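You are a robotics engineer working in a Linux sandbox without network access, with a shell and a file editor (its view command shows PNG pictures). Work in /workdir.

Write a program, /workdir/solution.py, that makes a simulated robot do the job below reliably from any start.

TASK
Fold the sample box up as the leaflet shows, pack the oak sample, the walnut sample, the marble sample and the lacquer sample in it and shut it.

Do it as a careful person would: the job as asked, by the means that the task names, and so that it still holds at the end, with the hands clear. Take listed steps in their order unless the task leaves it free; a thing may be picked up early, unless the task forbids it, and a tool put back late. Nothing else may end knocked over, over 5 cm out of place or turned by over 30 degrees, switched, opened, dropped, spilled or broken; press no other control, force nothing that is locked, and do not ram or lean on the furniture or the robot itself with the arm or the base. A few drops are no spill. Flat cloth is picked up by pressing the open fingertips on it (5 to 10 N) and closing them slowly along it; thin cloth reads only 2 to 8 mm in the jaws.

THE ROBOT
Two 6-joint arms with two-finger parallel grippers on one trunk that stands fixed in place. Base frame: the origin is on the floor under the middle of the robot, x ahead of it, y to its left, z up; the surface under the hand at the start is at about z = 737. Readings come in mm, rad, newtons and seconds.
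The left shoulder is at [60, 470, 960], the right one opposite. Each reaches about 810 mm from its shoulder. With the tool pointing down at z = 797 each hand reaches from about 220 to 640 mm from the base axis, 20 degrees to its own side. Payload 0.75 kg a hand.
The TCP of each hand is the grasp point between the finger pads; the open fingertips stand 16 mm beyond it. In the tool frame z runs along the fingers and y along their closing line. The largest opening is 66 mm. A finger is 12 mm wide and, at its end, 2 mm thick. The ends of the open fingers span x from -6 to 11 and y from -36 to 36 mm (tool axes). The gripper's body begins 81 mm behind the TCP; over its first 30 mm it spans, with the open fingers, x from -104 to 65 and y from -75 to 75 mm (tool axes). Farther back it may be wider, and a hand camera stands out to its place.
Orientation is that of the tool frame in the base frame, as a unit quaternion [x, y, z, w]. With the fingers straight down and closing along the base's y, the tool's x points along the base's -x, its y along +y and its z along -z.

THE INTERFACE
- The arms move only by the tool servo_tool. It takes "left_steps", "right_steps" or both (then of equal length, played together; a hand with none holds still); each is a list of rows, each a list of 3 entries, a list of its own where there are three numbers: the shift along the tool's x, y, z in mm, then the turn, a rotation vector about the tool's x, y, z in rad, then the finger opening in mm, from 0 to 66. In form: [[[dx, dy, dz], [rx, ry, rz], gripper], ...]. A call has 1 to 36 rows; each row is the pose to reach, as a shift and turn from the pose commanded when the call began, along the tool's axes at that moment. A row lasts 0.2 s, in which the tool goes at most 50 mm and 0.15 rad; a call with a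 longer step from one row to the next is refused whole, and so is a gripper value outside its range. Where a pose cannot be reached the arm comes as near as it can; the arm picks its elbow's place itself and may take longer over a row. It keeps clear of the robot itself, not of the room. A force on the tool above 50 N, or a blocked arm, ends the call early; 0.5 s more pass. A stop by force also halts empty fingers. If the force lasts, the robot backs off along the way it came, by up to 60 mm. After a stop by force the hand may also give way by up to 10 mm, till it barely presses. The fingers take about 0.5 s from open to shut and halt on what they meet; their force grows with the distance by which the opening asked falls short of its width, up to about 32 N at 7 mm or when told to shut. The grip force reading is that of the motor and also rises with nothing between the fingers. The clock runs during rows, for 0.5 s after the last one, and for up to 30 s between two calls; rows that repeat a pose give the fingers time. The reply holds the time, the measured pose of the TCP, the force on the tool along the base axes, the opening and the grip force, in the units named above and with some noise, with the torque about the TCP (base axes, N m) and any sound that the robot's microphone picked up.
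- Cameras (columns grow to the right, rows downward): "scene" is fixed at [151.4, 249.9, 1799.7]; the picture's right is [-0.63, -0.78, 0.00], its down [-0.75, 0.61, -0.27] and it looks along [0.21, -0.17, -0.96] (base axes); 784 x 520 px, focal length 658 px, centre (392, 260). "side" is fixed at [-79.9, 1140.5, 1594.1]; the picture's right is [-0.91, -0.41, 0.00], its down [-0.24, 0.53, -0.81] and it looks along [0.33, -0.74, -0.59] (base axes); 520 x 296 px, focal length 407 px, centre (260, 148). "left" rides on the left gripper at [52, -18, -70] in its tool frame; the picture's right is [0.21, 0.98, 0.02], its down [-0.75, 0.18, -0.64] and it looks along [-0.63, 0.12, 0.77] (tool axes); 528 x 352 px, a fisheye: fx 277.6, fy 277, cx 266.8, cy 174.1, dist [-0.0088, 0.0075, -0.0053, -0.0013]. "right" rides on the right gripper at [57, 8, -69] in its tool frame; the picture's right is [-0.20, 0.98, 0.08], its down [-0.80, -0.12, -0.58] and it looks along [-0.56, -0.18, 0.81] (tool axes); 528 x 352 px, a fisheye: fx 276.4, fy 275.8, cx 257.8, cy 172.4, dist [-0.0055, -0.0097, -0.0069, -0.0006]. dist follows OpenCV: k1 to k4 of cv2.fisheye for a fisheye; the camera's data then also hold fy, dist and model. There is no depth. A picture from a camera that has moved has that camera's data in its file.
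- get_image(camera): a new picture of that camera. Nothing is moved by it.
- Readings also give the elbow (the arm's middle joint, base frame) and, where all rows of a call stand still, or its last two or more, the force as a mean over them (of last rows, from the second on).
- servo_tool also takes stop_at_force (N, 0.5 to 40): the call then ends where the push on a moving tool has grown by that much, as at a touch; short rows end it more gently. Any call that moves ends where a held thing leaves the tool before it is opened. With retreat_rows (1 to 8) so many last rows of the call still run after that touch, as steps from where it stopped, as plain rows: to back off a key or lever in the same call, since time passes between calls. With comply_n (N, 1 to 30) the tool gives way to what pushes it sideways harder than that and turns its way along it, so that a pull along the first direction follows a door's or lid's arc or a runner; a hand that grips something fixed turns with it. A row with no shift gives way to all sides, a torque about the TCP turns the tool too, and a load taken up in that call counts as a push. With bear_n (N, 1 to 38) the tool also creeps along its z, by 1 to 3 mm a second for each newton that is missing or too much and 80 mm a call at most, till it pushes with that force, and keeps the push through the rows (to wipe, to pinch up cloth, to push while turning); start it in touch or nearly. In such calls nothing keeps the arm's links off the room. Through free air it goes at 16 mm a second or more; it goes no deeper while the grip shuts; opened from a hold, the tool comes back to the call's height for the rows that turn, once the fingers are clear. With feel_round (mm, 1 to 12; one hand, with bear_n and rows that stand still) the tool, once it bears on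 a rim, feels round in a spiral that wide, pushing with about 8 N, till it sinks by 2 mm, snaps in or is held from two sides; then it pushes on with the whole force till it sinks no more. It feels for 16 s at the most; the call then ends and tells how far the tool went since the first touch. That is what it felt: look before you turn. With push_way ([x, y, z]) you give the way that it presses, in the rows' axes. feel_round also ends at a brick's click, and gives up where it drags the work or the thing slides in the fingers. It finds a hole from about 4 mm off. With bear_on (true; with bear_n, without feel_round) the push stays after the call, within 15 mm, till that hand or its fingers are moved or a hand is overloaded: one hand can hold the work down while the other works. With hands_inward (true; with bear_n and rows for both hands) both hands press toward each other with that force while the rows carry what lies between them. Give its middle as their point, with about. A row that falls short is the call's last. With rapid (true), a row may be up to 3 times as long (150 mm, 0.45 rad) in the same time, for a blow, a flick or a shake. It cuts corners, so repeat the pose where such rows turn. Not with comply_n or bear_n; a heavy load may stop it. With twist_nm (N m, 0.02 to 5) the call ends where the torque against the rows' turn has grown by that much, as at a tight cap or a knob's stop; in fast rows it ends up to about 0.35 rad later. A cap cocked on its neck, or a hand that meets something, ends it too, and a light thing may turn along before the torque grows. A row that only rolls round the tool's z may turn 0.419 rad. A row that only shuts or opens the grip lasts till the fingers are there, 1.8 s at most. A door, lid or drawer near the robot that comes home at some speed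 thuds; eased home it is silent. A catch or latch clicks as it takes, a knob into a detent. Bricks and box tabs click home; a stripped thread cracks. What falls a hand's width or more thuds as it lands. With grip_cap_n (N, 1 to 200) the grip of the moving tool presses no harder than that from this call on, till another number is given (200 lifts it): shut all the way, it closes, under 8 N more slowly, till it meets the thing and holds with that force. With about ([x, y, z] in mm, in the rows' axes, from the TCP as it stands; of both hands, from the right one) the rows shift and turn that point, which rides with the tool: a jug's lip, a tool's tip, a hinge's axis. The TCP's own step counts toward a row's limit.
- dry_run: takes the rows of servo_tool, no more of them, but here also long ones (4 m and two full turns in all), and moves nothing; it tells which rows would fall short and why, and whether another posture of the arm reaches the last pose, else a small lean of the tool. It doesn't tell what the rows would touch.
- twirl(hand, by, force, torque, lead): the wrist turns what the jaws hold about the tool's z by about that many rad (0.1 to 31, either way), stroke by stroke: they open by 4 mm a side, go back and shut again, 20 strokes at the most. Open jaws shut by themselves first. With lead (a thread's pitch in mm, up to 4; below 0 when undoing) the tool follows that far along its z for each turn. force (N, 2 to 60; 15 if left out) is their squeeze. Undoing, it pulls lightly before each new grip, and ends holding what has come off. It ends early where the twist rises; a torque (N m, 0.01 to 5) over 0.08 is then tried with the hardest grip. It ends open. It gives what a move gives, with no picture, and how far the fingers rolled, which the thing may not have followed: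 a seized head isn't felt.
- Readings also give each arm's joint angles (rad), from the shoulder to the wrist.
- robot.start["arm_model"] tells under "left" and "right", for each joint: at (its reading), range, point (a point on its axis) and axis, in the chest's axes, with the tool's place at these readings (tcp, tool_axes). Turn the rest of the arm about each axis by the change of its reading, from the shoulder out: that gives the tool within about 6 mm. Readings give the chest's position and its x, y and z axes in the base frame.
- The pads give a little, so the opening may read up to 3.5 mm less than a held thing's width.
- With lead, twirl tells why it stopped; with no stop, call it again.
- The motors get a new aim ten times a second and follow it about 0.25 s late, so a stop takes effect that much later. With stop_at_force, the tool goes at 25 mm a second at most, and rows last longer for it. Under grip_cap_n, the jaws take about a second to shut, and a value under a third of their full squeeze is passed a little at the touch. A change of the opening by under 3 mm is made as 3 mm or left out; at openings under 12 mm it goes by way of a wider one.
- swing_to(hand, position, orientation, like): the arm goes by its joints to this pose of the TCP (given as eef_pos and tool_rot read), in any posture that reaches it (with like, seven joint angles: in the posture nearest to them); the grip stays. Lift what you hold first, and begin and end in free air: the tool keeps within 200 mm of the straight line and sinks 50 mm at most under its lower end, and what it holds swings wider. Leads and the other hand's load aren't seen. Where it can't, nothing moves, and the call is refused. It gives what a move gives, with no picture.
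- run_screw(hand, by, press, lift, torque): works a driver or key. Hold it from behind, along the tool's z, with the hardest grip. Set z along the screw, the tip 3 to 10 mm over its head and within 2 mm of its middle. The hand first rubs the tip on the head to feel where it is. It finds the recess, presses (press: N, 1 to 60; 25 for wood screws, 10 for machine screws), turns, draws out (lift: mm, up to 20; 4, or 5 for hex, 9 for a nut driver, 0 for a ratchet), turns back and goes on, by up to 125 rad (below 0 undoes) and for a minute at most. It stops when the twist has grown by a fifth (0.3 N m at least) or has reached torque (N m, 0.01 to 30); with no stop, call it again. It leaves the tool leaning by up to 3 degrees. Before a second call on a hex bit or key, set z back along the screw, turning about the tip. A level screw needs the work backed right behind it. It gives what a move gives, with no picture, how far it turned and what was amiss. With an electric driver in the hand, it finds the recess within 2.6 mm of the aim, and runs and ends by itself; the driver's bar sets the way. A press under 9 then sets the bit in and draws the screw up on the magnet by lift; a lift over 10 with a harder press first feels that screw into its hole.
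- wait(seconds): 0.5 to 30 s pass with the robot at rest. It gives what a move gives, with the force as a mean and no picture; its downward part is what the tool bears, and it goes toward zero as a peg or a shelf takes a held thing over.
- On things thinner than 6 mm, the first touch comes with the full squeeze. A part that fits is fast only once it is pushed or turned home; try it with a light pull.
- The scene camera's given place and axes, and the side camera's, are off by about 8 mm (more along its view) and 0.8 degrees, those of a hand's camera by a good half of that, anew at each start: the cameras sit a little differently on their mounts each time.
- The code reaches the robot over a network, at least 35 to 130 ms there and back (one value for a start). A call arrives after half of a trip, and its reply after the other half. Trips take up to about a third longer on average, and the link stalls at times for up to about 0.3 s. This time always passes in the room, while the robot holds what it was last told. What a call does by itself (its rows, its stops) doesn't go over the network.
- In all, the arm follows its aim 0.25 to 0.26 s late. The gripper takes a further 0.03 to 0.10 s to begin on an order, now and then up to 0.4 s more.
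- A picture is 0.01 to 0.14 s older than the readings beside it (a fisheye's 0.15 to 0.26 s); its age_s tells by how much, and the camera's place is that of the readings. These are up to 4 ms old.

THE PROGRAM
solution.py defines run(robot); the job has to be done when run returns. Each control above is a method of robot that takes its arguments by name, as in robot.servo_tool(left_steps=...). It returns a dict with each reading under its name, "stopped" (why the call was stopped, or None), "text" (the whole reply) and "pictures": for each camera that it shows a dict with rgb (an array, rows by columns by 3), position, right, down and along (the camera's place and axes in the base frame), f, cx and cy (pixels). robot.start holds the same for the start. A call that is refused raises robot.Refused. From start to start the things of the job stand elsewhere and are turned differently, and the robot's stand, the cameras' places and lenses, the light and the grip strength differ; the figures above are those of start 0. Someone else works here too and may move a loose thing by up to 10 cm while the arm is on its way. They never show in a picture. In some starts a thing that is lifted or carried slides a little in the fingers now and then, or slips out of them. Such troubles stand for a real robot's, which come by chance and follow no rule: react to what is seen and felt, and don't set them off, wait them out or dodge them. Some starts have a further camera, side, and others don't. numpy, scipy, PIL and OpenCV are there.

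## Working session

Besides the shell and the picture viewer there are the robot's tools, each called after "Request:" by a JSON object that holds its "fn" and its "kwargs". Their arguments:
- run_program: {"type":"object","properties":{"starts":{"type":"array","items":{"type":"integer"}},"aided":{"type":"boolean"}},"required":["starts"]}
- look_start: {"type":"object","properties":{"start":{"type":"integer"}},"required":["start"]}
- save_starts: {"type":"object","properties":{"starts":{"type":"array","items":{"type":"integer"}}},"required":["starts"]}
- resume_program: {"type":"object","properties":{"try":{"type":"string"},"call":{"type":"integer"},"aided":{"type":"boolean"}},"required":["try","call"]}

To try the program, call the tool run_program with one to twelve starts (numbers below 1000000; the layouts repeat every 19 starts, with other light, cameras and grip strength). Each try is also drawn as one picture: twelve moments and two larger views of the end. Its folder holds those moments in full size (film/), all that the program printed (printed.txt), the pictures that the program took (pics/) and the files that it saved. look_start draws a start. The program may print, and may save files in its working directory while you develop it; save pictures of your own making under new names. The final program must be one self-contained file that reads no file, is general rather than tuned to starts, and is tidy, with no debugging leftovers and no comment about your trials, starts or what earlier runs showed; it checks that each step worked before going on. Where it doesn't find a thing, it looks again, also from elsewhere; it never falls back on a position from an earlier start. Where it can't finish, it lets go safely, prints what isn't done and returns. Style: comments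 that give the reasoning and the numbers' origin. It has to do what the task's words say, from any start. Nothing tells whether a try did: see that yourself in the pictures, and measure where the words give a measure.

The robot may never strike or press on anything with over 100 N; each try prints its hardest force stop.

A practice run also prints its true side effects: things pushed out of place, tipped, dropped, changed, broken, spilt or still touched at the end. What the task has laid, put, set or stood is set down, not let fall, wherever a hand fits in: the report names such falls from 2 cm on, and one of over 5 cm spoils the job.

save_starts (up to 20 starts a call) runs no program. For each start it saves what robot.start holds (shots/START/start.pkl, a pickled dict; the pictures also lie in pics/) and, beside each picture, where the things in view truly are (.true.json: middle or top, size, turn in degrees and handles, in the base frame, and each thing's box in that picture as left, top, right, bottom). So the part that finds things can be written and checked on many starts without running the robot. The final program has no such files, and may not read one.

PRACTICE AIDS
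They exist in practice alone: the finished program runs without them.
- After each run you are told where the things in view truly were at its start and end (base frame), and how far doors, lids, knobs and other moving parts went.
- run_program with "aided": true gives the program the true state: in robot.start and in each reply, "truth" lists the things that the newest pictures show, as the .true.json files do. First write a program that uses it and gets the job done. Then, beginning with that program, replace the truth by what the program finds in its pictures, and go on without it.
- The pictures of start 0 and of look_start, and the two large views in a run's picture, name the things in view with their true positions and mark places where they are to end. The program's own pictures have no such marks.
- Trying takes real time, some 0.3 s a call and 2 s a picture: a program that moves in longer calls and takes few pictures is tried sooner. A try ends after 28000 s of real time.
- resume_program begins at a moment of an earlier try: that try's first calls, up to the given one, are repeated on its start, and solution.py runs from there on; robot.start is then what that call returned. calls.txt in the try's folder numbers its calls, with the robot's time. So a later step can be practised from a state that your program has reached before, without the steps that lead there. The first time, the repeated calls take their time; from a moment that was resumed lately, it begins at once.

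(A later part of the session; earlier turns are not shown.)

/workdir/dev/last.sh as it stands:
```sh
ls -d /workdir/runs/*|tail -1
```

```bash
cd /workdir && cat src/d_bench.py src/g_run.py src/z_dev.py dev/l.sh dev/mk.py
```

```text
# ---------------------------------------------------------------- looking and reaching

FLIPS = (1, -1)
CAMERA_ON_HAND = vec(52, 0, -84)  # from the fingertips, near enough for aiming it


def view_pose(arm, eye, target, roll):
    """Pose of a hand whose camera is at `eye` and sees `target` beyond the fingertips."""
    line = eye - target
    R = (tipped(bearing(line), np.degrees(np.arccos(line[2] / norm(line))))
         @ hand_axes(bearing(arm.shoulder - target) - 90 + roll) @ rot_y(20))
    return Pose(eye - R @ CAMERA_ON_HAND, R, OPEN)


class Bench:
    """What is known of the things on the table, and the moves that all steps share."""

    def __init__(self, robot):
        self.rig = Rig(robot)
        self.blank = Blank((0, 0, TABLE_Z), 0)
        self.table = None
        self.samples, self.packed = {}, {}
        self.sightings = []  # views of the blank, for the calibration
        self.scene_camera = None  # its corrected place and axes
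        self.unsure = []  # creases that were worked on since the last look
        self.last_look = self.rig.left, 0, 20
        self.holder = None  # the arm that holds the box down

    def things(self):
        return np.vstack([self.blank.balls(), sample_balls(self.samples.values())])

    def picture(self, arm=None):
        camera = arm.name if arm else "scene"
        view = View(self.rig.call("get_image", camera=camera)["pictures"][camera], self.rig, arm)
        if not arm and self.scene_camera:
            view.p, view.R = self.scene_camera
            view.develop()
        rim, outward, _ = self.blank.rim()
        view.learn_colours(self.table.bare(self.blank) if self.table else WORK_AREA.at_height(TABLE_Z),
                           (rim - 10 * outward)[None])
        return view

    def view_from(self, arm, eye, target, roll=0):
        """A picture from as near to `eye` as the arm gets."""
        def make(nearer, higher, turn):
            place = eye + level(bearing(arm.shoulder - eye)) * (too_far + nearer) + UP * higher
            return [view_pose(arm, place, target, roll + turn)]

        too_far = max(norm((eye - arm.shoulder)[:2]) - 620, 0)
        way = self.rig.best(self.rig.ways(
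            arm, make, product((0, 30, 60, 100, 150, 210), (0, 60, 120), (0, 40, -40, 80, -80)),
            lambda nearer, higher, turn: 0.1 * (nearer + higher) + 0.05 * abs(turn), self.things()), "look")
        self.rig.travel(arm, way.poses[0], way.q, self.things())
        return self.picture(arm)

    def survey(self, stations):
        """Picture the blank with both hands, and calibrate the arms on it."""
        blank, views = self.blank.folded({}), []
        for arm in self.rig.arms:
            self.rest(self.rig.other(arm))
            for y, height, roll in stations:
                views.append(self.view_from(arm, blank.to_base((0, y, height)), blank.to_base((0, y, 0)), roll))
        self.rest(arm)
        search_blank(views, blank)
        sightings = [(view, blank) for view in views]
        matched, sought, _ = calibrate(self.rig, self.sightings + sightings, (40, 30, 20, 10, 5, 3, 3))
        DEV.log("survey", matched, sought, DEV.off(blank))  # DEV
        if matched < max(500, 0.7 * sought):
            raise Setback("the blank was not recognised")
        self.sightings += sightings
        DEV.save("sightings", (freeze(self), freeze([v for v, _ in self.sightings]), [(id(k), freeze(k)) for _, k in self.sightings], DEV.truth))  # DEV
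        self.blank.place, self.blank.yaw, self.rig.table_z = blank.place.copy(), blank.yaw, blank.place[2]
        for view in views:
            view.develop()
        return views

    def expect(self, angles):
        """Note where creases should come to rest; the next look measures them."""
        self.blank.angle.update(angles)
        self.unsure += [panel for panel in angles if panel not in self.unsure]

    def look(self, arm, y, z=20):
        """Measure the box from two places over a point on its middle line."""
        self.last_look = arm, y, z
        eyes = [self.blank.to_base((x, y + aside * arm.side, z + 240)) for x, aside in ((-80, -30), (80, 70))]
        eyes.sort(key=lambda eye: norm(eye - arm.goal.p))
        views = [self.view_from(arm, eye, self.blank.to_base((0, y, z))) for eye in eyes]
        DEV.before(self, views)  # DEV
        near = self.blank.folded({})
        share, found = track(views, near, self.unsure, self.table), near
        if share < 0.7:  # it may have been shifted
            anywhere = self.blank.folded({})
            search_blank(views + [self.picture()], anywhere)
            if track(views, anywhere, self.unsure, self.table) > max(share + 0.05, 0.55):
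                share, found = 1, anywhere
        DEV.after(found, share)  # DEV
        if share < 0.5:
            raise Setback("the box was not recognised")
        self.blank.place, self.blank.yaw, self.blank.angle = found.place, found.yaw, found.angle
        self.unsure = []

    def rest(self, arm):
        """Take a hand out of the other's way and out of the scene camera's sight."""
        if arm is self.holder:
            self.release()

        def make(y, z):
            return [Pose(vec(290, y * arm.side, z), hand_axes(90), OPEN)]

        way = self.rig.best(self.rig.ways(arm, make, product((380, 480), (960, 1040)),
                                          lambda y, z: 0.02 * (y + z), self.things()), "rest")
        if norm(arm.goal.p - way.poses[0].p) > 20:
            self.rig.travel(arm, way.poses[0], way.q, self.things())

    def reach(self, way, offset):
        """Travel to a place `offset` from a way's first pose, then go straight to that."""
        arm, first = way.arm, way.poses[0]
        self.rig.travel(arm, arm.drawn_in(shifted(first, offset)), way.q, self.things())
        self.rig.move(arm, [first], step=15)
        self.rig.settle(arm)

    def skim(self, arm, poses):
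        """Feel for the table at the first pose, then go on just above it.

        The fingertips are grippy, so one that drags on the table jams and has to be raised.
        """
        arm.push = -12 * UP
        self.rig.move(arm, poses[:1], dwell=1)
        arm.push, height = np.zeros(3), arm.pose.p[2] - arm.goal.p[2] + 0.6
        trim, poses = -0.6, between(arm.goal, poses, 30, 0.1)
        for pose in poses + poses[-1:] * 3:
            self.rig.move(arm, [shifted(pose, UP * (height + trim))], step=7, turn=0.04, touching=True)
            lag = arm.pose.p - pose.p
            if norm(lag[:2]) > 4:
                height += 0.7
            elif pose is poses[-1]:
                break
            trim -= 0.6 * (lag[2] - height)

    def leave(self, arm, offset):
        arm.push = np.zeros(3)
        self.rig.move(arm, [arm.drawn_in(shifted(arm.goal, offset))], step=12, touching=True)

    def release(self):
        if self.holder:
            arm, self.holder = self.holder, None
            self.leave(arm, UP * (self.blank.place[2] + 80 - arm.goal.p[2]))

    def alone(self, purpose, ways):
        """Choose among the ways of a one-handed step, with the other hand at rest."""
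        self.release()
        if ways:
            arm = max(ways, key=lambda way: self.rig.merit(way, way.margin)).arm
            self.rest(self.rig.other(arm))
            ways = [way for way in ways if way.arm is arm]
        return self.rig.best(ways, purpose)

    def holds(self, arm, spots):
        """Ways to press both fingertips on one of the spots (y, z), the first ones best."""
        def make(spot, closing, lean, flip, width):
            pose = self.blank.touch(vec(0, *spot), closing, lean * arm.side, 0, flip, width)
            return [shifted(pose, UP * 10), pose]

        return self.rig.ways(
            arm, make, product(spots, (0, 30 * arm.side), (0, 15, 28, 40, 50), FLIPS, (OPEN, 24)),
            lambda spot, closing, lean, flip, width: 3 * spots.index(spot) + 0.05 * lean - 0.1 * width,
            self.things()[norm(self.things()[:, :3] - self.blank.to_base((0, *WALL_TOP))) > 60]
            if WALL_TOP in spots else self.things())

    def held(self, purpose, ways, spots, look_at):
        """Choose a way and a hold that keep clear of each other, and hold the box down.

        Returns the way as it is after a look at the box in that hold.
        """
        rig = self.rig
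        holder = rig.other(rig.best(ways, purpose).arm)
        holds = self.holds(holder, spots)
        if not holds:
            raise Setback(f"no hand reaches to hold the box to {purpose}")

        def in_place(hold):
            return (self.holder is holder and norm(hold.poses[1].p - holder.goal.p) < 12
                    and abs(hold.q - holder.goal_q).max() < 0.12 and hold.poses[1].width == holder.goal.width)

        def room(way, hold):
            return min(way.margin, hold.margin + 10, gap(way.balls, hold.balls) + 10)

        way, hold = max(product(ways, holds), key=lambda pair: (
            rig.merit(pair[0], room(*pair)) - pair[1].cost + 10 * in_place(pair[1])))
        DEV.log("held", purpose, way.option, round(way.margin), hold.option, round(hold.margin), round(room(way, hold)), in_place(hold))  # DEV
        if room(way, hold) < -10:
            raise Setback(f"the hands are in each other's way to {purpose}")
        if not in_place(hold):
            self.rest(way.arm)
            self.release()
            self.reach(hold, UP * (70 - hold.option[0][1]))
            self.holder, holder.push = holder, -UP * HOLD_FORCE
            rig.move(holder, hold.poses[1:])
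            self.look(way.arm, *look_at)
        return way._replace(poses=way.make(*way.option))

    def let_go(self):
        """Free both hands from whatever they touch, the holding one last."""
        for arm in sorted(self.rig.arms, key=lambda arm: arm is self.holder):
            if arm is not self.holder and (arm.goal.p[2] < self.blank.place[2] + 60
                                           or gap(arm.balls(arm.q, arm.width), self.things()) < 15):
                arm.push = np.zeros(3)
                self.rig.move(arm, [opened(shifted(arm.pose, UP * 2), arm.width + 20)], dwell=2, touching=True)
                self.leave(arm, 20 * UP - 50 * arm.goal.R[:, 2])
            self.rest(arm)


HOLD_FORCE = 22  # the table's friction then takes some 10 N sideways
WALL_TOP = (-83, 51)  # y and z of the locked front wall's top


# ---------------------------------------------------------------- the job

def refine_calibration(bench):
    """Add close views of the blank where the hands will work on it."""
    bench.survey([(-130, 220, 0), (0, 300, 70), (200, 230, -60)])


# What to do, where the box has to be for it, and how.
STEPS = [
    ("find the blank and the samples", None, take_stock),
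    ("calibrate the hands", LEFT_PLACE, refine_calibration),
    *[(f"fold the {side}", LEFT_PLACE, fold_side, side) for side in SIDES],
    *[(f"fold the {ear}", LEFT_PLACE, fold_ear, ear) for ear in ("right back ear", "left back ear")],
    ("calibrate the hands again", RIGHT_PLACE, refine_calibration),
    *[(f"fold the {ear}", RIGHT_PLACE, fold_ear, ear) for ear in ("right front ear", "left front ear")],
    ("fold and lock the front wall", RIGHT_PLACE, fold_front),
    ("raise the back wall", RIGHT_PLACE, raise_back_wall),
    ("fold the right wing", RIGHT_PLACE, fold_in_jaws, "right wing", (116, 262), 85, 76),
    ("fold the left wing", RIGHT_PLACE, fold_in_jaws, "left wing", (-116, 262), 85, 76),
    ("fold the flap", RIGHT_PLACE, fold_in_jaws, "flap", (0, 318), 68, 55, 25),
    *[(f"pack the {name} sample", None, pack, name) for name in SAMPLE_COLOURS],
    ("shut the box", None, shut_lid),
]


def attempt(bench, place, step, *arguments):
    """Do a step; after a setback let go, see how the box stands and try again."""
    for tries_left in range(5, -1, -1):
        try:
            if tries_left < 5:
                bench.let_go()
                if bench.table:
                    bench.look(*bench.last_look)
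            if place:
                slide_box(bench, place, 25 if tries_left > 3 else 10)
            return step(bench, *arguments)
        except Setback as setback:
            DEV.log("SETBACK", setback)  # DEV
            if DEV.give_up(setback): raise GiveUp(setback)  # DEV
            if not tries_left:
                raise GiveUp(setback) from None


def run(robot):
    bench = Bench(robot)
    bench = DEV.begin(bench)  # DEV
    for index, (what, *how) in enumerate(STEPS):
        if DEV.step(bench, index, what): continue  # DEV
        try:
            attempt(bench, *how)
        except GiveUp as reason:
            print(f"Could not {what}: {reason}.")
            break  # DEV
            print("Not done:", "; ".join(entry[0] for entry in STEPS[index:]))
            break
    try:
        bench.let_go()
    except Setback as setback:
        print(f"The hands could not be drawn back: {setback}.")
import pickle, time, zlib, base64, traceback
def freeze(o,top=False):
    if isinstance(o,Arm) and not top: return ('@arm',o.name)
    if isinstance(o,Rig): return ('@rig',[freeze(a.__dict__) for a in o.arms],{k:v for k,v in o.__dict__.items() if k not in('robot','arms','left','right')})
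    if isinstance(o,View): return ('@obj','View',freeze({k:v for k,v in o.__dict__.items() if k in 'arm rgb focal centre fisheye p R robot_balls reading width on_tool'.split()}))
    if isinstance(o,(Bench,Blank,Table)): return ('@obj',type(o).__name__,freeze({k:v for k,v in o.__dict__.items() if k!='sightings'}))
    if isinstance(o,Way): return None
    if hasattr(o,'_fields'): return ('@nt',type(o).__name__,[freeze(x) for x in o])
    if isinstance(o,dict): return {k:freeze(v) for k,v in o.items()}
    if isinstance(o,(list,tuple)): return type(o)(freeze(x) for x in o)
    if isinstance(o,np.ndarray): return o.astype(np.float16) if o.size>20000 and o.dtype==float else o.copy()
    return o
def thaw(o,C):
    if isinstance(o,tuple) and o and isinstance(o[0],str) and o[0][:1]=='@':
        if o[0]=='@arm': return getattr(C['rig'],o[1])
        if o[0]=='@nt': return globals()[o[1]](*thaw(o[2],C))
        if o[0]=='@rig':
            r=C['rig']=Rig.__new__(Rig); r.__dict__.update(o[2]); r.robot=C.get('robot'); r.arms=[Arm.__new__(Arm) for _ in o[1]]; r.left,r.right=r.arms
            for a,d in zip(r.arms,o[1]): a.__dict__.update(thaw(d,C))
            return r
        k=globals()[o[1]]; x=k.__new__(k); x.__dict__.update(thaw(o[2],C))
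        if k is Bench: x.sightings=[]; x.__dict__.setdefault('last_look',(x.rig.left,0,20))
        return x
    if isinstance(o,dict): return {k:thaw(v,C) for k,v in o.items()}
    if isinstance(o,(list,tuple)): return type(o)(thaw(x,C) for x in o)
    if isinstance(o,np.ndarray) and o.dtype==np.float16: return o.astype(float)
    return o
def abbr(n): return dict(flap='FL',lid='L').get(n) or ''.join(w[0] for w in n.split()).upper()
class Dev:
    n=0; truth={}; f=None; t=0; STATE=None; first=0; last=99; cheat=False; k=0; match=None; quiet=('plan look','plan rest','plan take','plan fold','plan raise','plan swing')
    def log(s,*a):
        if ' '.join(map(str,a[:2])).startswith(s.quiet): return
        if s.f is None: s.f=open('log.txt','w')
        with np.printoptions(precision=1,suppress=True,linewidth=250): print(f'#{s.n}',*a,file=s.f,flush=True)
    def reply(s,control,r):
        s.n+=1; s.t=r.get('t',s.t); s.take(r); s.force={k:r.get(k+'_force',s.force.get(k)) for k in('left','right')}
        for l in r['text'].split('\n'):
            if l and not l.startswith(('t:','left_','right_','chest','left joints','right joints','taken','stops so far')): s.log('!!',control,l[:160])
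    def take(s,r):
        s.fresh={t['name'].replace('sample box ','').replace('lid ',''):dict(t,n=s.n) for t in r.get('truth',[])}; s.truth=dict(s.truth,**s.fresh)
    def save(s,name,obj): open(name+'.pkz','wb').write(zlib.compress(pickle.dumps(obj),1))
    def slow(s,b,arm,poses,cams=(),**k):
        for i,p in enumerate(poses):
            b.rig.move(arm,[p],**k); s.state(b,f'{i} F{np.round(s.force[arm.name]).astype(int)}',arm)
            for c in cams: b.rig.call('get_image',camera=c)
    jf=None
    def moved(s,a,free):
        if s.jf is None: s.jf=open('joints.txt','w')
        print(s.n,a.side,int(free),int(a.command_known),*np.r_[a.goal_q,a.q,a.command+a.offset,a.heading,a.trim,a.push,a.lead(a.q,0)].round(5),file=s.jf,flush=True)
    def mark(s,b,i,name): s.save(name,(freeze(b),i,s.n,s.truth))
    force={}
    def begin(s,b):
        s.take(b.rig.robot.start)
        if s.STATE:
            st,s.first,s.n,s.truth=pickle.loads(zlib.decompress(base64.b64decode(s.STATE))); b=thaw(st,dict(robot=b.rig.robot))
        return b
    def step(s,b,i,what):
        if not s.first<=i<=s.last+1: return True
        s.save(f'state_{i}',(freeze(b),i,s.n,s.truth)); s.log('=====',i,what,f't={s.t:.0f}'); return i>s.last
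    setbacks=0; patience=4
    def give_up(s,e):
        s.setbacks+='sample' not in str(e); return s.setbacks>=s.patience
    def off(s,k):
        t=s.truth.get('sample box')
        if not t: return ''
        d=-k.to_box(vec(*t['centre'][:2],t['foot_top_z'][0]))
        return f"err {d[0]:.0f},{d[1]:.0f},{d[2]:.0f},{wrap(k.yaw-t['yaw']):.0f}".replace('-0','0')+(f" tilt{t['tilt']}" if t['tilt'] else '')
    said={}; pull=0; tips=False
    def angles(s,k=None):
        out=[]
        for n in PANELS:
            t=s.fresh.get(n,{}).get('now')
            if t is None: continue
            bad=k and abs(k.angle[n]-t)>3.5
            if abs(t-s.said.get(n,0))>1.9 or bad: s.said[n]=t; out.append(f"{abbr(n)}={t:.0f}"+(f"(est {k.angle[n]:.0f})" if bad else ''))
        return ' '.join(out)
    def state(s,b,tag,a):
        B=rot_z(b.blank.yaw); f=lambda v:','.join(str(round(x)) for x in v)
        s.log(' ',tag,f'lag {f((a.pose.p-a.goal.p)@B)} push {f(a.push@B)} w{a.width:.1f}',s.off(b.blank),s.angles(),*([b.blank.to_box(a.pose.p+k*a.pose.R[:,1]*a.width/2) for k in(1,-1)] if s.tips else []))
    def sample(s,name,x,old):
        t=s.truth.get(name+' sample'); s.log('  sample',name,x.p[:2],'moved',round(norm(x.p-old)),round(float(x.score),2),*(['err',x.p[:2]-t['centre'][:2],round(wrap(2*(x.yaw-t['yaw']))/2)] if t else []))
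    def before(s,b,views):
        s.fresh={k:t for k,t in s.truth.items() if t['n']>s.n-2*len(views)}
        s.save(f'look_{s.n:04d}',(freeze(b),freeze(views),s.truth,list(s.fresh)))
        if s.cheat:
            for n in PANELS:
                if 'now' in s.fresh.get(n,{}): b.blank.angle[n]=float(s.fresh[n]['now'])*(abs(s.fresh[n]['now'])>1)
            if 0<b.blank.angle['wall top']+b.blank.angle['inner wall']<50: b.blank.angle['inner wall']+=b.blank.angle['wall top']; b.blank.angle['wall top']=0
            b.unsure=[]
    def after(s,k,share):
        est=' '.join(f"{abbr(n)}={k.angle[n]:.0f}" for n in PANELS if abs(k.angle[n]-s.said.get(n,0))>1.9)
        s.log('  look',f'{share:.2f}',k.place[:2].round(),round(k.yaw),s.off(k),s.angles(k) if s.truth else est)
        if not s.truth: s.said.update(k.angle)
DEV=Dev()
#!/bin/bash
# l.sh from_step pattern [run]
R=${3:-$(/workdir/dev/last.sh)}
sed -n "/===== $1 /,\$p" $R/log.txt | grep -E "$2" | sed -E 's/ push [^ ]+//; s/servo_tool stopped in row.*left the tool.*/slip/; s/  +/ /g' | cut -c1-160
"""mk.py [final] [extra.py|code|state_N.pkz] : build solution.py from src/*.py"""
import sys,glob,re,base64,pickle,zlib
final='final' in sys.argv
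src=''.join(open(f).read() for f in sorted(glob.glob('/workdir/src/[a-y]_*.py')))
if final: src=''.join(l for l in src.splitlines(True) if not l.rstrip().endswith('# DEV'))
else:
    src+=open('/workdir/src/z_dev.py').read()
    for a in sys.argv[1:]:
        if a.endswith('.pkz'): d=open(a,'rb').read(); src+=f'\nDEV.STATE={base64.b64encode(d)!r}\n'; print('resume at call',pickle.loads(zlib.decompress(d))[2])
        else: src+='\n'+(open(a).read() if a.endswith('.py') else a)+'\n'
open('/workdir/solution.py','w').write(src); compile(src,'solution.py','exec'); print(len(src.splitlines()),'lines')
```

```bash
cd /workdir && sed -n 1,215p src/b_vision.py
```

```text
# ---------------------------------------------------------------- pictures

def sample_at(image, uv, outside=0):
    """The image's values at pixel places of the shape (rows, columns, 2)."""
    return cv2.remap(image, uv.astype(np.float32), None, cv2.INTER_LINEAR,
                     borderMode=cv2.BORDER_CONSTANT, borderValue=outside)


class View:
    """A picture, the place of its camera, and which pixels the robot itself hides."""

    def __init__(self, picture, rig, arm=None):
        self.arm = arm
        self.rgb = np.asarray(picture["rgb"])
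        self.focal = vec(picture["f"], picture.get("fy", picture["f"]))
        self.centre = vec(picture["cx"], picture["cy"]) - 0.5  # to pixel middles
        self.fisheye = list(picture["dist"]) if picture.get("model") == "fisheye" else None
        self.p = vec(*picture["position"])
        self.R = from_rotvec(to_rotvec(vec(picture["right"], picture["down"], picture["along"]).T))
        self.robot_balls = np.vstack([other.balls(other.q, other.width)
                                      for other in rig.arms if other is not arm])
        if arm:
            self.reading, self.width = arm.reading, arm.width
            tip, R = arm.forward(arm.reading)
            self.on_tool = R.T @ (self.p - tip + arm.shift), R.T @ self.R
        self.locate()
        self.develop()

    def locate(self):
        """Place a hand's camera by the arm's calibration."""
        if self.arm:
            tip, R = self.arm.forward(self.reading + self.arm.offset)
            self.p = tip + R @ (self.on_tool[0] + self.arm.mount[:3])
            self.R = R @ from_rotvec(self.arm.mount[3:]) @ self.on_tool[1]

    def develop(self):
        """Colour ratios, which shadows hardly change, and the mask of hidden pixels."""
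        smooth = cv2.GaussianBlur(self.rgb.astype(np.float32), (0, 0), 0.7)
        logs = np.log(smooth + 6)
        self.light = logs.mean(axis=2)
        self.tint = logs[..., ::2] - logs[..., 1:2]  # red and blue against green
        self.red_less_blue = smooth[..., 0] - smooth[..., 2]
        rows, columns = self.light.shape
        pixels = np.dstack(np.meshgrid(np.arange(0.5, columns, 2), np.arange(0.5, rows, 2)))
        rays = self.rays(pixels)
        to_balls = self.robot_balls[:, :3] - self.p
        tangent = np.sqrt(np.maximum(norm(to_balls) ** 2 - (self.robot_balls[:, 3] + 6) ** 2, 0))
        hidden = (rays @ to_balls.T > tangent).any(axis=2)
        for z in (PLATFORM_LOW, PLATFORM_HIGH):
            x = self.p[0] + rays[..., 0] * (z - self.p[2]) / np.minimum(rays[..., 2], -1e-3)
            hidden |= (x < PLATFORM_X + 6) & (self.p[2] > z)
        if self.fisheye:
            hidden |= norm((pixels - self.centre) / self.focal) > 1.05  # the lens's dark rim
        self.hidden = cv2.resize(hidden.astype(np.float32), (columns, rows))
        if self.arm:
            self.hide_fingers()

    def hide_fingers(self):
        tip, R = self.arm.forward(self.reading + self.arm.offset)
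        for k in (1, -1):
            rings = []
            for height in np.r_[-4, 0:100:6]:
                across = np.interp(height, [0, 55, 70, 95], [6, 22, 31, 25]) + 4
                thick = np.interp(height, [0, 45, 70], [2, 20, 25]) + 4
                ring = vec(*[(x, k * (self.width / 2 + y), -height)
                             for x in (-across, 0, across) for y in (-3, thick / 2, thick)])
                rings.append(self.project(tip + ring @ R.T))
            for pair in zip(rings, rings[1:]):
                cv2.fillConvexPoly(self.hidden, cv2.convexHull(np.vstack(pair).astype(np.int32)), 1)

    def stretch(self, angle):
        """The fisheye's distortion factor at an angle off its axis."""
        return np.polyval([*self.fisheye[::-1], 1], np.minimum(angle, 1.3) ** 2)

    def lens(self, points):
        if self.fisheye:
            off_axis = np.hypot(points[..., 0], points[..., 1]) + 1e-9
            angle = np.arctan2(off_axis, points[..., 2])
            scale = angle * self.stretch(angle) / off_axis
        else:
            scale = 1 / np.maximum(points[..., 2], 1)
        return self.centre + self.focal * points[..., :2] * scale[..., None]

    def project(self, points):
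        return self.lens((points - self.p) @ self.R)

    def rays(self, uv):
        flat = (uv - self.centre) / self.focal
        size = norm(flat)[..., None] + 1e-9
        angle = size / self.stretch(size / self.stretch(size)) if self.fisheye else np.arctan(size)
        return np.concatenate([flat / size * np.sin(angle), np.cos(angle)], -1) @ self.R.T

    def seen_at(self, image, points):
        uv = self.project(points)
        return sample_at(image, uv)[sample_at(self.hidden, uv, 1) == 0]

    def learn_colours(self, on_table, on_card=None):
        """Take the table's tint from the bluest of some places, the card's from others.

        `warmth` is then 0 on the table, 1 on card and about 0.4 on grey things.
        """
        red_less_blue = np.float32([1, -1])
        tints, lights = (self.seen_at(image, on_table) for image in (self.tint, self.light))
        if len(tints) < 100:
            self.hidden[:], tints, lights = 1, self.tint[0], self.light[0]
        blue = tints @ red_less_blue < np.percentile(tints @ red_less_blue, 6) + 0.15
        tint = np.median(tints[blue], axis=0)
        self.colour = np.dstack([self.tint, self.light - np.percentile(lights[blue], 85)])
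        # Things differ from the table in tint or, like white marble, are far lighter.
        unlike = np.maximum(norm(self.tint - tint) / max(0.55 * norm(tint), 0.09),
                            self.colour[..., 2] / 0.25)
        self.thing = np.float32(np.interp(unlike, [0.75, 1.25], [-1, 1]))
        warmth = (self.tint - tint) @ red_less_blue
        card = [] if on_card is None else self.seen_at(warmth, on_card)
        self.warmth = warmth / (max(float(np.percentile(card, 60)), 0.4) if len(card) > 20 else 0.65)
        self.card = np.float32(np.interp(self.warmth, [0.15, 0.35, 0.55, 0.8], [-1, 0, 0, 1])
                               * (self.hidden == 0))


# ---------------------------------------------------------------- the blank

# The blank as measured in calibrated pictures of it. Each panel has the panel it
# hangs on, the bearing in which it leaves its crease, the crease's distance from the
# origin along that bearing, and its outline in the flat blank.
Panel = namedtuple("Panel", "parent outward crease outline")
CARD = 3.0  # thickness; the creases lie halfway through it


def mirrored(half):
    return half + [(-x, y) for x, y in half[::-1]]


def cut_panels():
    panels = {
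        "floor": Panel(None, 0, 0, mirrored([(91.5, -86.5), (91.5, 86.5)])),
        "front wall": Panel("floor", -90, 86.5, mirrored([(91.5, -134.6), (91.5, -86.5)])),
        "wall top": Panel("front wall", -90, 134.6, mirrored([(88.5, -141.5), (88.5, -134.6)])),
        "inner wall": Panel("wall top", -90, 141.5, mirrored(
            [(32, -188), (35, -191), (65, -191), (68, -188), (86, -188), (88.5, -141.5)])),
        "back wall": Panel("floor", 90, 86.5, mirrored([(91.5, 86.5), (91.5, 134.5)])),
        "lid": Panel("back wall", 90, 134.5, mirrored([(88.5, 134.5), (88.5, 297)])),
        "flap": Panel("lid", 90, 297, mirrored([(82.3, 297), (70.5, 336.5)])),
    }
    pairs = {
        "side": Panel("floor", 0, 91.5, [(91.5, -83), (139.5, -83), (139.5, 83), (91.5, 83)]),
        "front ear": Panel("side", -90, 83, [(93.5, -143.7), (127, -143.7), (137.5, -123),
                                             (137.5, -83), (93.5, -83)]),
        "back ear": Panel("side", 90, 83, [(93.5, 83), (137.5, 83), (137.5, 120),
                                           (127, 137.7), (93.5, 137.7)]),
        "wing": Panel("lid", 0, 87, [(87, 140), (97, 143), (106, 151), (115, 162),
                                     (127, 182), (127, 275), (87, 290)]),
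    }
    for name, (parent, outward, crease, outline) in pairs.items():
        for which in ("right ", "left "):
            panels[which + name] = Panel(which + parent if parent in pairs else parent,
                                         outward, crease, outline)
            outward, outline = wrap(180 - outward), [(-x, y) for x, y in outline[::-1]]
    return panels


def rim_points():
    """Points about 5 mm apart round every panel, their outward normals, their panels."""
    points, normals, owners = [], [], []
    for index, panel in enumerate(PANELS.values()):
        corners = np.array([(x, y, CARD / 2) for x, y in panel.outline])
        for a, b in zip(corners, np.roll(corners, -1, axis=0)):
            for point in np.linspace(a, b, int(norm(b - a) / 5) + 1, endpoint=False):
                points.append(point)
                normals.append(np.cross(b - a, UP) / norm(b - a) * (norm(point - a) > 0))
                owners.append(index)
    return np.array(points), np.array(normals), np.array(owners)


PANELS = cut_panels()
SIDES = "left side", "right side"
RIM, RIM_NORMAL, RIM_OWNER = rim_points()
# The rim is a cut edge where no other panel lies close beyond it.
RIM_CUT = cdist(RIM + 1e3 * RIM_NORMAL, RIM - 1e3 * RIM_NORMAL).min(axis=1) > 6


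class Blank:
    """Where the blank lies and how far each crease is folded."""

    def __init__(self, place, yaw, angles=()):
        self.place, self.yaw = np.array(place, float), yaw
        self.angle = {**dict.fromkeys(PANELS, 0.0), **dict(angles)}

    def folded(self, angles):
        """A copy with some creases at other angles."""
        return Blank(self.place, self.yaw, {**self.angle, **angles})

    def slid(self, shift, turn, pivot):
        """A copy that has turned about a point of the box frame while that has shifted."""
        return Blank(self.to_base(pivot + rot_z(turn / 2) @ shift - rot_z(turn) @ pivot), self.yaw + turn, self.angle)

    def to_base(self, points):
        return np.asarray(points, float) @ rot_z(self.yaw).T + self.place

    def to_box(self, points):
        return (points - self.place) @ rot_z(self.yaw)

    def frames(self):
        """For each panel the turn and shift from the flat blank to the base frame."""
        frames = {None: (rot_z(self.yaw), self.place)}
        for name, panel in PANELS.items():
            R, shift = frames[panel.parent]
            if self.angle[name]:
                fold = tipped(panel.outward, -self.angle[name])
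                crease = vec(*cos_sin(panel.outward) * panel.crease, CARD / 2)
                R, shift = R @ fold, shift + R @ (crease - fold @ crease)
            frames[name] = R, shift
        return frames
```

```bash
cd /workdir && dev/l.sh 2 "." runs/069_start14 | cut -c1-150 | head -120
```

```text
#148 ===== 2 fold the left side t=266
#148 plan lift the left side left (0, 0, -1) 13 13
#153 shut 66 tilt -2.0 h 0.3 lag -1,4,-1 w65.5 err 0,-2,-1,0 
#154 shut 66 tilt -1.7 h 0.3 lag -1,3,-1 w65.5 err 0,-2,-1,0 
#155 shut 63 tilt -1.3 h 1.0 lag -1,3,-1 w62.2 err 0,-2,-1,0 
#156 shut 60 tilt -1.6 h 1.0 lag -1,3,-1 w58.8 err 0,-2,-1,0 
#157 shut 57 tilt -1.9 h 0.8 lag -2,3,-1 w58.0 err 0,-1,-1,0 
#158 shut 54 tilt -2.0 h 0.8 lag -3,3,-1 w58.0 err 0,-1,-1,0 
#159 tipped lag 1,3,0 w52.8 err 0,-1,-1,0 LS=52
#166 look 1.00 [402. 63.] -1 err 1,-2,-1,-1 LS=27
#166 held fold the left side (25, -20, 0, -1) 28 ((-40, 2), 0, 40, 1, 66.0) 35 28 False
#174 look 0.99 [403. 64.] 0 err 1,-1,-1,0 
#181 over lag -5,0,1 w62.2 err 1,-2,-1,0 LS=128
#188 look 1.00 [405. 65.] -1 err 2,0,-1,0 LS=76
#188 ===== 3 fold the right side t=372
#190 plan lift the right side left (60, 10, 1) 4 4
#194 shut 66 tilt -2.0 h -0.2 lag -3,2,0 w64.8 err 2,0,-1,0 
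#195 shut 66 tilt -1.2 h 0.4 lag -3,2,0 w66.0 err 2,0,-1,0 
#196 shut 63 tilt -1.0 h 0.6 lag -2,2,-1 w63.8 err 2,0,-1,0 
#197 shut 60 tilt -0.9 h 1.0 lag 0,2,0 w63.5 err 2,0,-1,0 
#198 tipped lag -1,1,2 w56.5 err -1,1,-1,0 RS=19
#205 look 0.98 [405. 64.] -1 err 1,-1,-1,0 
#205 held fold the right side (25, 30, -8, 1) 25 ((-40, 2), 0, 28, 1, 66.0) 37 25 False
#215 look 1.00 [405. 64.] -1 err 1,-1,-1,0 
#223 over lag 1,0,2 w61.5 err 1,-2,-1,-1 RS=137 RFE=-4 RBE=-4
#230 look 0.97 [404. 65.] -1 err 0,-1,-1,-1 RS=82 RFE=-1 RBE=-1(est 3)
#230 ===== 4 fold the right back ear t=485
#230 held fold the right back ear (0, 1) 48 ((-40, 2), 0, 28, 1, 66.0) 33 18 True
#235 over lag 0,0,0 w9.0 err 0,-1,-1,-1 RBE=155
#242 look 0.96 [405. 65.] 0 err 1,-1,-1,0 RS=80 RBE=93
#242 ===== 5 fold the left back ear t=532
#242 held fold the left back ear (8, 1) 38 ((-40, 2), 0, 28, 1, 66.0) 34 32 True
#249 over lag 0,2,-1 w8.8 err 1,-1,-1,0 LBE=156
#256 look 0.94 [405. 65.] -1 err 1,-1,-1,-1 LS=72 LBE=94
#256 ===== 6 calibrate the hands again t=578
#256 goal [392. -35. 735.7] 0
#258 plan blank left (0, 1) 48 48
#275 pushed [ 27. 336.] to [391. -38.] -7 lag 0,0,0 w65.5 err 13,103,-1,5 
#280 look 0.97 [391. -40.] -6 err 1,-2,-1,0 
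#280 goal [392. -35. 735.7] 0
#280 plan blank left (0, 1) 38 38
#291 pushed [127. 265.] to [390. -34.] -1 lag 1,0,1 w65.5 err 8,-3,-1,-4 
#296 look 0.96 [384. -37.] -2 err 0,-1,-1,0 
#311 survey 3406 3449 err 0,-1,0,0
#311 ===== 7 fold the right front ear t=686
#311 held fold the right front ear (0, -1) 48 ((110, 2), 0, 15, 1, 66.0) 18 28 False
#318 look 0.94 [385. -37.] -2 err 1,-1,0,0 
#325 over lag 0,0,-1 w8.8 err 1,-1,0,0 RFE=145
#332 look 0.97 [386. -38.] -2 err 2,-2,0,0 RS=76 RFE=87
#332 ===== 8 fold the left front ear t=745
#332 held fold the left front ear (8, -1) 23 ((110, 2), 0, 15, 1, 66.0) 18 23 True
#341 over lag 0,-1,-1 w8.0 err 2,-2,0,0 LS=74 LFE=148
#348 look 0.89 [385. -38.] -2 err 1,-2,0,0 LS=72 LFE=88
#348 ===== 9 fold and lock the front wall t=792
#350 plan lift the inner wall right (0, 0, -1) 34 34
#356 shut 66 tilt -2.0 h 1.1 lag -1,-1,-1 w65.8 err 1,-3,0,0 
#357 shut 66 tilt -2.3 h 0.4 lag -1,-1,-1 w65.8 err 1,-3,0,0 
#358 shut 63 tilt -2.1 h 1.0 lag -1,-1,-1 w62.5 err 1,-2,0,0 
#359 shut 60 tilt -2.3 h 0.6 lag -1,-1,-1 w59.0 err 1,-2,0,0 
#360 shut 57 tilt -2.2 h 0.8 lag -1,-2,-1 w58.2 err 1,-2,0,0 
#361 shut 54 tilt -2.3 h 0.9 lag -1,-4,-1 w58.0 err 1,-2,0,0 
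#362 tipped lag -1,0,-1 w54.0 err 1,-2,0,0 WT=24 IW=29
#369 look 0.86 [385. -36.] -2 err 1,-2,0,0 WT=8 IW=12(est 19)
#369 held fold the front wall (0, -1) 34 ((40, 2), 0, 15, -1, 66.0) 11 21 False
#377 look 0.81 [385. -35.] -2 err 0,-1,0,0 
#382 up lag 1,0,1 w62.5 err -1,-3,0,-1 FW=85 WT=19 IW=24
#383 curl lag 1,7,12 w49.2 err -1,-3,0,-1 IW=68 LS=77 RFE=94 LFE=100
#387 pinch lag 3,10,24 w15.8 err -3,-6,0,-1 FW=90 WT=9 IW=122 RS=84 LS=85 RFE=90 LFE=90
#388 rock 8 lag 0,0,1 w15.5 err -3,-6,0,-1 WT=19
#389 rock 12 lag 0,0,1 w15.5 err -3,-6,0,-1 WT=23
#390 rock 16 lag 0,0,1 w14.8 err -3,-6,0,-1 IW=126
#391 rock 20 lag -1,0,2 w14.5 err -3,-6,0,-1 WT=26 RS=87 LS=87
#392 rock 24 lag -1,0,2 w14.5 err -3,-6,0,-1 WT=31
#393 rock 28 lag -1,1,2 w14.5 err -3,-6,0,-1 WT=35
#399 look 0.83 [390. -36.] -1 err 1,-1,0,0 FW=52(est 46) WT=14(est 36) IW=74(est 55) RS=83(est 77) LS=77 RFE=87 LFE=88
#399 SETBACK the front wall's tabs did not click home
#404 look 0.89 [389. -36.] -1 err 0,-1,0,0 FW=52(est 47) WT=14(est 37) IW=74(est 55)
#404 held fold the front wall (0, -1) 35 ((40, 2), 0, 15, -1, 66.0) 13 23 False
#412 look 0.82 [390. -37.] -1 err 1,-2,0,0 FW=52(est 48) WT=14(est 36) IW=74(est 55)
#417 up lag 1,-1,0 w62.0 err 1,-2,0,0 FW=80 IW=79 LFE=95
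#418 curl lag 1,5,8 w51.8 err 1,-2,0,0 WT=8 IW=91 LS=79
#422 pinch lag 1,1,1 w13.8 err 0,2,0,0 tilt1 FW=91 WT=38 IW=129 RS=89 LS=89 RFE=90 LFE=90
#423 rock 8 lag 0,2,-1 w12.2 err 0,2,0,0 WT=48 IW=125
#424 rock 12 lag 0,2,-1 w11.2 err 0,2,0,0 WT=56 IW=123
#425 rock 16 lag 0,3,-1 w12.8 err 0,2,0,0 WT=60 IW=120
#426 rock 20 lag 0,4,-2 w15.0 err 0,2,0,0 WT=66 IW=114
#427 rock 24 lag -1,6,-1 w16.8 err 0,2,0,0 tilt1 
#428 rock 28 lag 0,7,0 w18.5 err 0,2,0,0 tilt1 WT=70 IW=110
#434 look 0.94 [392. -55.] -2 err 1,-1,0,-1 FW=52(est 48) WT=34(est 42) IW=75(est 69) RS=83 LS=78 RFE=87 LFE=86
#434 SETBACK the front wall's tabs did not click home
#439 look 0.92 [392. -54.] -2 err 1,0,0,-1 WT=34(est 40) IW=75(est 69)
#439 goal [392. -35. 737.1] 0
#440 plan blank left (0, -1) 11 11
#452 pushed [122. 174.] to [392. -46.] 1 lag 0,-1,0 w65.5 err 4,-4,0,-3 
#458 look 0.97 [389. -51.] 1 err 1,-1,0,0 WT=34(est 40) IW=74(est 69)
#458 goal [392. -35. 737.1] 0
#459 plan blank right (0, 1) 6 6
#467 pushed [-92. 96.] to [394. -46.] -1 lag 0,0,0 w66.0 err -4,-3,0,1 
#472 look 0.94 [395. -48.] -1 err 0,-1,0,0 WT=34(est 40) IW=74(est 69)
#472 goal [392. -35. 737.1] 0
#473 plan blank left (0, -1) 15 15
#482 pushed [122. 174.] to [395. -40.] 2 lag 1,-1,1 w65.5 err 3,-5,0,-2 
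#488 look 0.98 [392. -43.] 1 err 0,0,0,-1 WT=34(est 40) IW=74(est 69)
#488 held fold the front wall (0, -1) 36 ((40, 2), 0, 15, -1, 66.0) 14 24 False
#496 look 0.83 [393. -44.] 1 err 1,-1,0,0 WT=34(est 40) IW=74(est 69)
#499 up lag 2,-3,0 w61.5 err 1,-1,0,0 FW=13 WT=61 IW=120 LFE=88
#500 curl lag -1,-3,-4 w47.0 err 1,-1,0,0 FW=18 WT=54 LS=76
#504 pinch lag -2,-3,-6 w0.0 err 1,4,0,0 FW=25 WT=48 IW=114 RS=81 RFE=93 LFE=93
#510 look 0.95 [392. -67.] 1 err 0,-2,0,0 WT=36(est 30) IW=76(est 82) RFE=87 LFE=88
#510 SETBACK the front wall's tabs did not click home
```

```bash
cd /workdir && for r in 062_start4 066_start4 067_start4; do echo $r; grep -E " (up|curl|pinch|rock [0-9]+|over) lag|click" runs/$r/log.txt | sed -E 's/ err [^ ]+//' | cut -c1-130 | head -16; done; grep " over " runs/069_start14/log.txt | cut -c1-100; sed -n 215,262p src/b_vision.py
```

```text
062_start4
#357   up lag 1,1,2 push 0,0,0 w61.5 FW=81 WT=15 IW=34 LFE=87
#362   curl lag 3,4,12 push 0,2,-6 w43.0 
#370   pinch lag 2,9,6 push 0,2,-6 w8.5 tilt2 WT=54
#371   rock 8 lag 0,3,1 push 0,0,-14 w9.2 WT=64 IW=116
#372   rock 12 lag 0,4,1 push 0,0,-14 w10.8 WT=71 IW=109
#373   rock 16 lag 0,5,1 push 0,0,-14 w12.5 WT=79 IW=102
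#374 !! servo_tool heard: click, click
#374   rock 20 lag 0,6,1 push 0,0,-14 w14.5 WT=81 IW=99
066_start4
#365   up lag 1,-1,1 push 0,0,0 w62.5 FW=81 WT=17 IW=33
#371   curl lag 2,3,12 push 0,2,-6 w43.0 
#379   pinch lag 3,8,9 push 0,2,-6 w10.0 tilt2 WT=49
#380   rock 8 lag 0,2,0 push 0,0,-14 w9.2 WT=61 IW=118
#381   rock 12 lag 0,3,1 push 0,0,-14 w10.5 WT=68 IW=112
#382   rock 16 lag 0,4,1 push 0,0,-14 w12.0 WT=76 IW=105 RS=88 LS=88
#383 !! servo_tool heard: click, click
#383   rock 20 lag 0,5,1 push 0,0,-14 w14.0 WT=80 IW=100
#450   over lag 4,5,-5 push 0,0,0 w3.5 L=-12 FL=-24 RW=130
#462   over lag -3,0,0 push 0,0,0 w2.5 L=-6 FL=-28 LW=134
#474   over lag -1,-6,0 push 0,0,0 w2.0 L=-2 FL=112
067_start4
#364   up lag 2,-2,3 push 0,0,0 w61.5 FW=80 WT=15 IW=35
#368   curl lag 2,3,10 push 0,0,-6 w48.2 
#376   pinch lag 2,2,4 push 0,0,-6 w11.8 tilt1 WT=42
#377   rock 8 lag 0,2,-1 push 0,0,-14 w9.8 WT=53 IW=124
#378   rock 12 lag 0,3,-1 push 0,0,-14 w10.5 WT=61 IW=118
#379   rock 16 lag 0,4,-1 push 0,0,-14 w12.5 WT=70 IW=110
#380 !! servo_tool heard: click, click
#380   rock 20 lag 0,5,-2 push 0,0,-14 w14.5 WT=80 IW=101
#436   over lag 3,3,-2 push 0,0,0 w3.0 L=-6 FL=-26 RW=132
#450   over lag -4,0,0 push 0,0,0 w2.8 FL=-27 LW=132
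#462   over lag 1,-3,1 push 0,0,0 w2.0 L=-0 FL=111
#553   over lag 10,2,36 push 0,0,0 w66.0 tilt4 WT=82 IW=98 L=42 FL=52 RW=77 LW=76
#181   over lag -5,0,1 push 10,0,-5 w62.2 err 1,-2,-1,0 LS=128
#223   over lag 1,0,2 push -6,0,-7 w61.5 err 1,-2,-1,-1 RS=137 RFE=-4 RBE=-4
#235   over lag 0,0,0 push 0,0,0 w9.0 err 0,-1,-1,-1 RBE=155
#249   over lag 0,2,-1 push 1,-2,1 w8.8 err 1,-1,-1,0 LBE=156
#325   over lag 0,0,-1 push 1,1,1 w8.8 err 1,-1,0,0 RFE=145
#341   over lag 0,-1,-1 push 1,2,1 w8.0 err 2,-2,0,0 LS=74 LFE=148

    def rim(self):
        """The panels' rim points, their outward normals and the normals of their faces."""
        frames = self.frames()
        R, shift = (np.array([frames[name][k] for name in PANELS])[RIM_OWNER] for k in (0, 1))
        return (np.einsum("nij,nj->ni", R, RIM) + shift,
                np.einsum("nij,nj->ni", R, RIM_NORMAL), R[:, :, 2])

    def height(self, panel):
        return self.rim()[0][RIM_OWNER == list(PANELS).index(panel), 2].max() - self.place[2]

    def balls(self):
        """Small balls along the edges and across the faces of what stands off the table."""
        rim = self.rim()[0]
        lid = rim[RIM_OWNER == list(PANELS).index("lid")]
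        points = np.vstack([rim[::2], (lid[::6] + lid.mean(axis=0)) / 2])
        points = points[points[:, 2] > self.place[2] + 10]
        return np.column_stack([points, np.full(len(points), CARD / 2)])

    def touch(self, point, closing, lean=0, tilt=0, flip=1, width=OPEN, finger=0):
        """The pose that puts a fingertip's lower corner at a point of the box frame.

        `finger` is 1 for the one on the side of the bearing `closing`, -1 for the
        other and 0 for the middle between them.
        """
        R = hand_axes(closing, lean, tilt, flip)
        corner = vec(-6 * np.sign(round(R[2, 0], 2)), finger * flip * width / 2, 0)
        return Pose(self.to_base(point - R @ corner), rot_z(self.yaw) @ R, width)

    def pinch(self, panel, point, coming_from, lean, flip, width):
        """The pose of jaws round a panel; point and bearing are those in the flat blank."""
        R, shift = self.frames()[panel]
        return Pose(R @ vec(*point, CARD / 2) + shift, R @ hand_axes(coming_from, lean, -90, flip), width)


def filled(outlines, shape):
    """Mask of the panels, given their rim points' places in a picture or a map."""
    mask = np.zeros(shape, np.uint8)
    corners = np.round(np.clip(outlines, -3000, 3000) * 8).astype(np.int32)
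    for index in range(len(PANELS)):
        cv2.fillPoly(mask, [corners[RIM_OWNER == index]], 1, shift=3)
    return mask


# Rim points found in a picture: which ones, on which face, where, and the edge's normal.
Edges = namedtuple("Edges", "index face uv normal sought")
```

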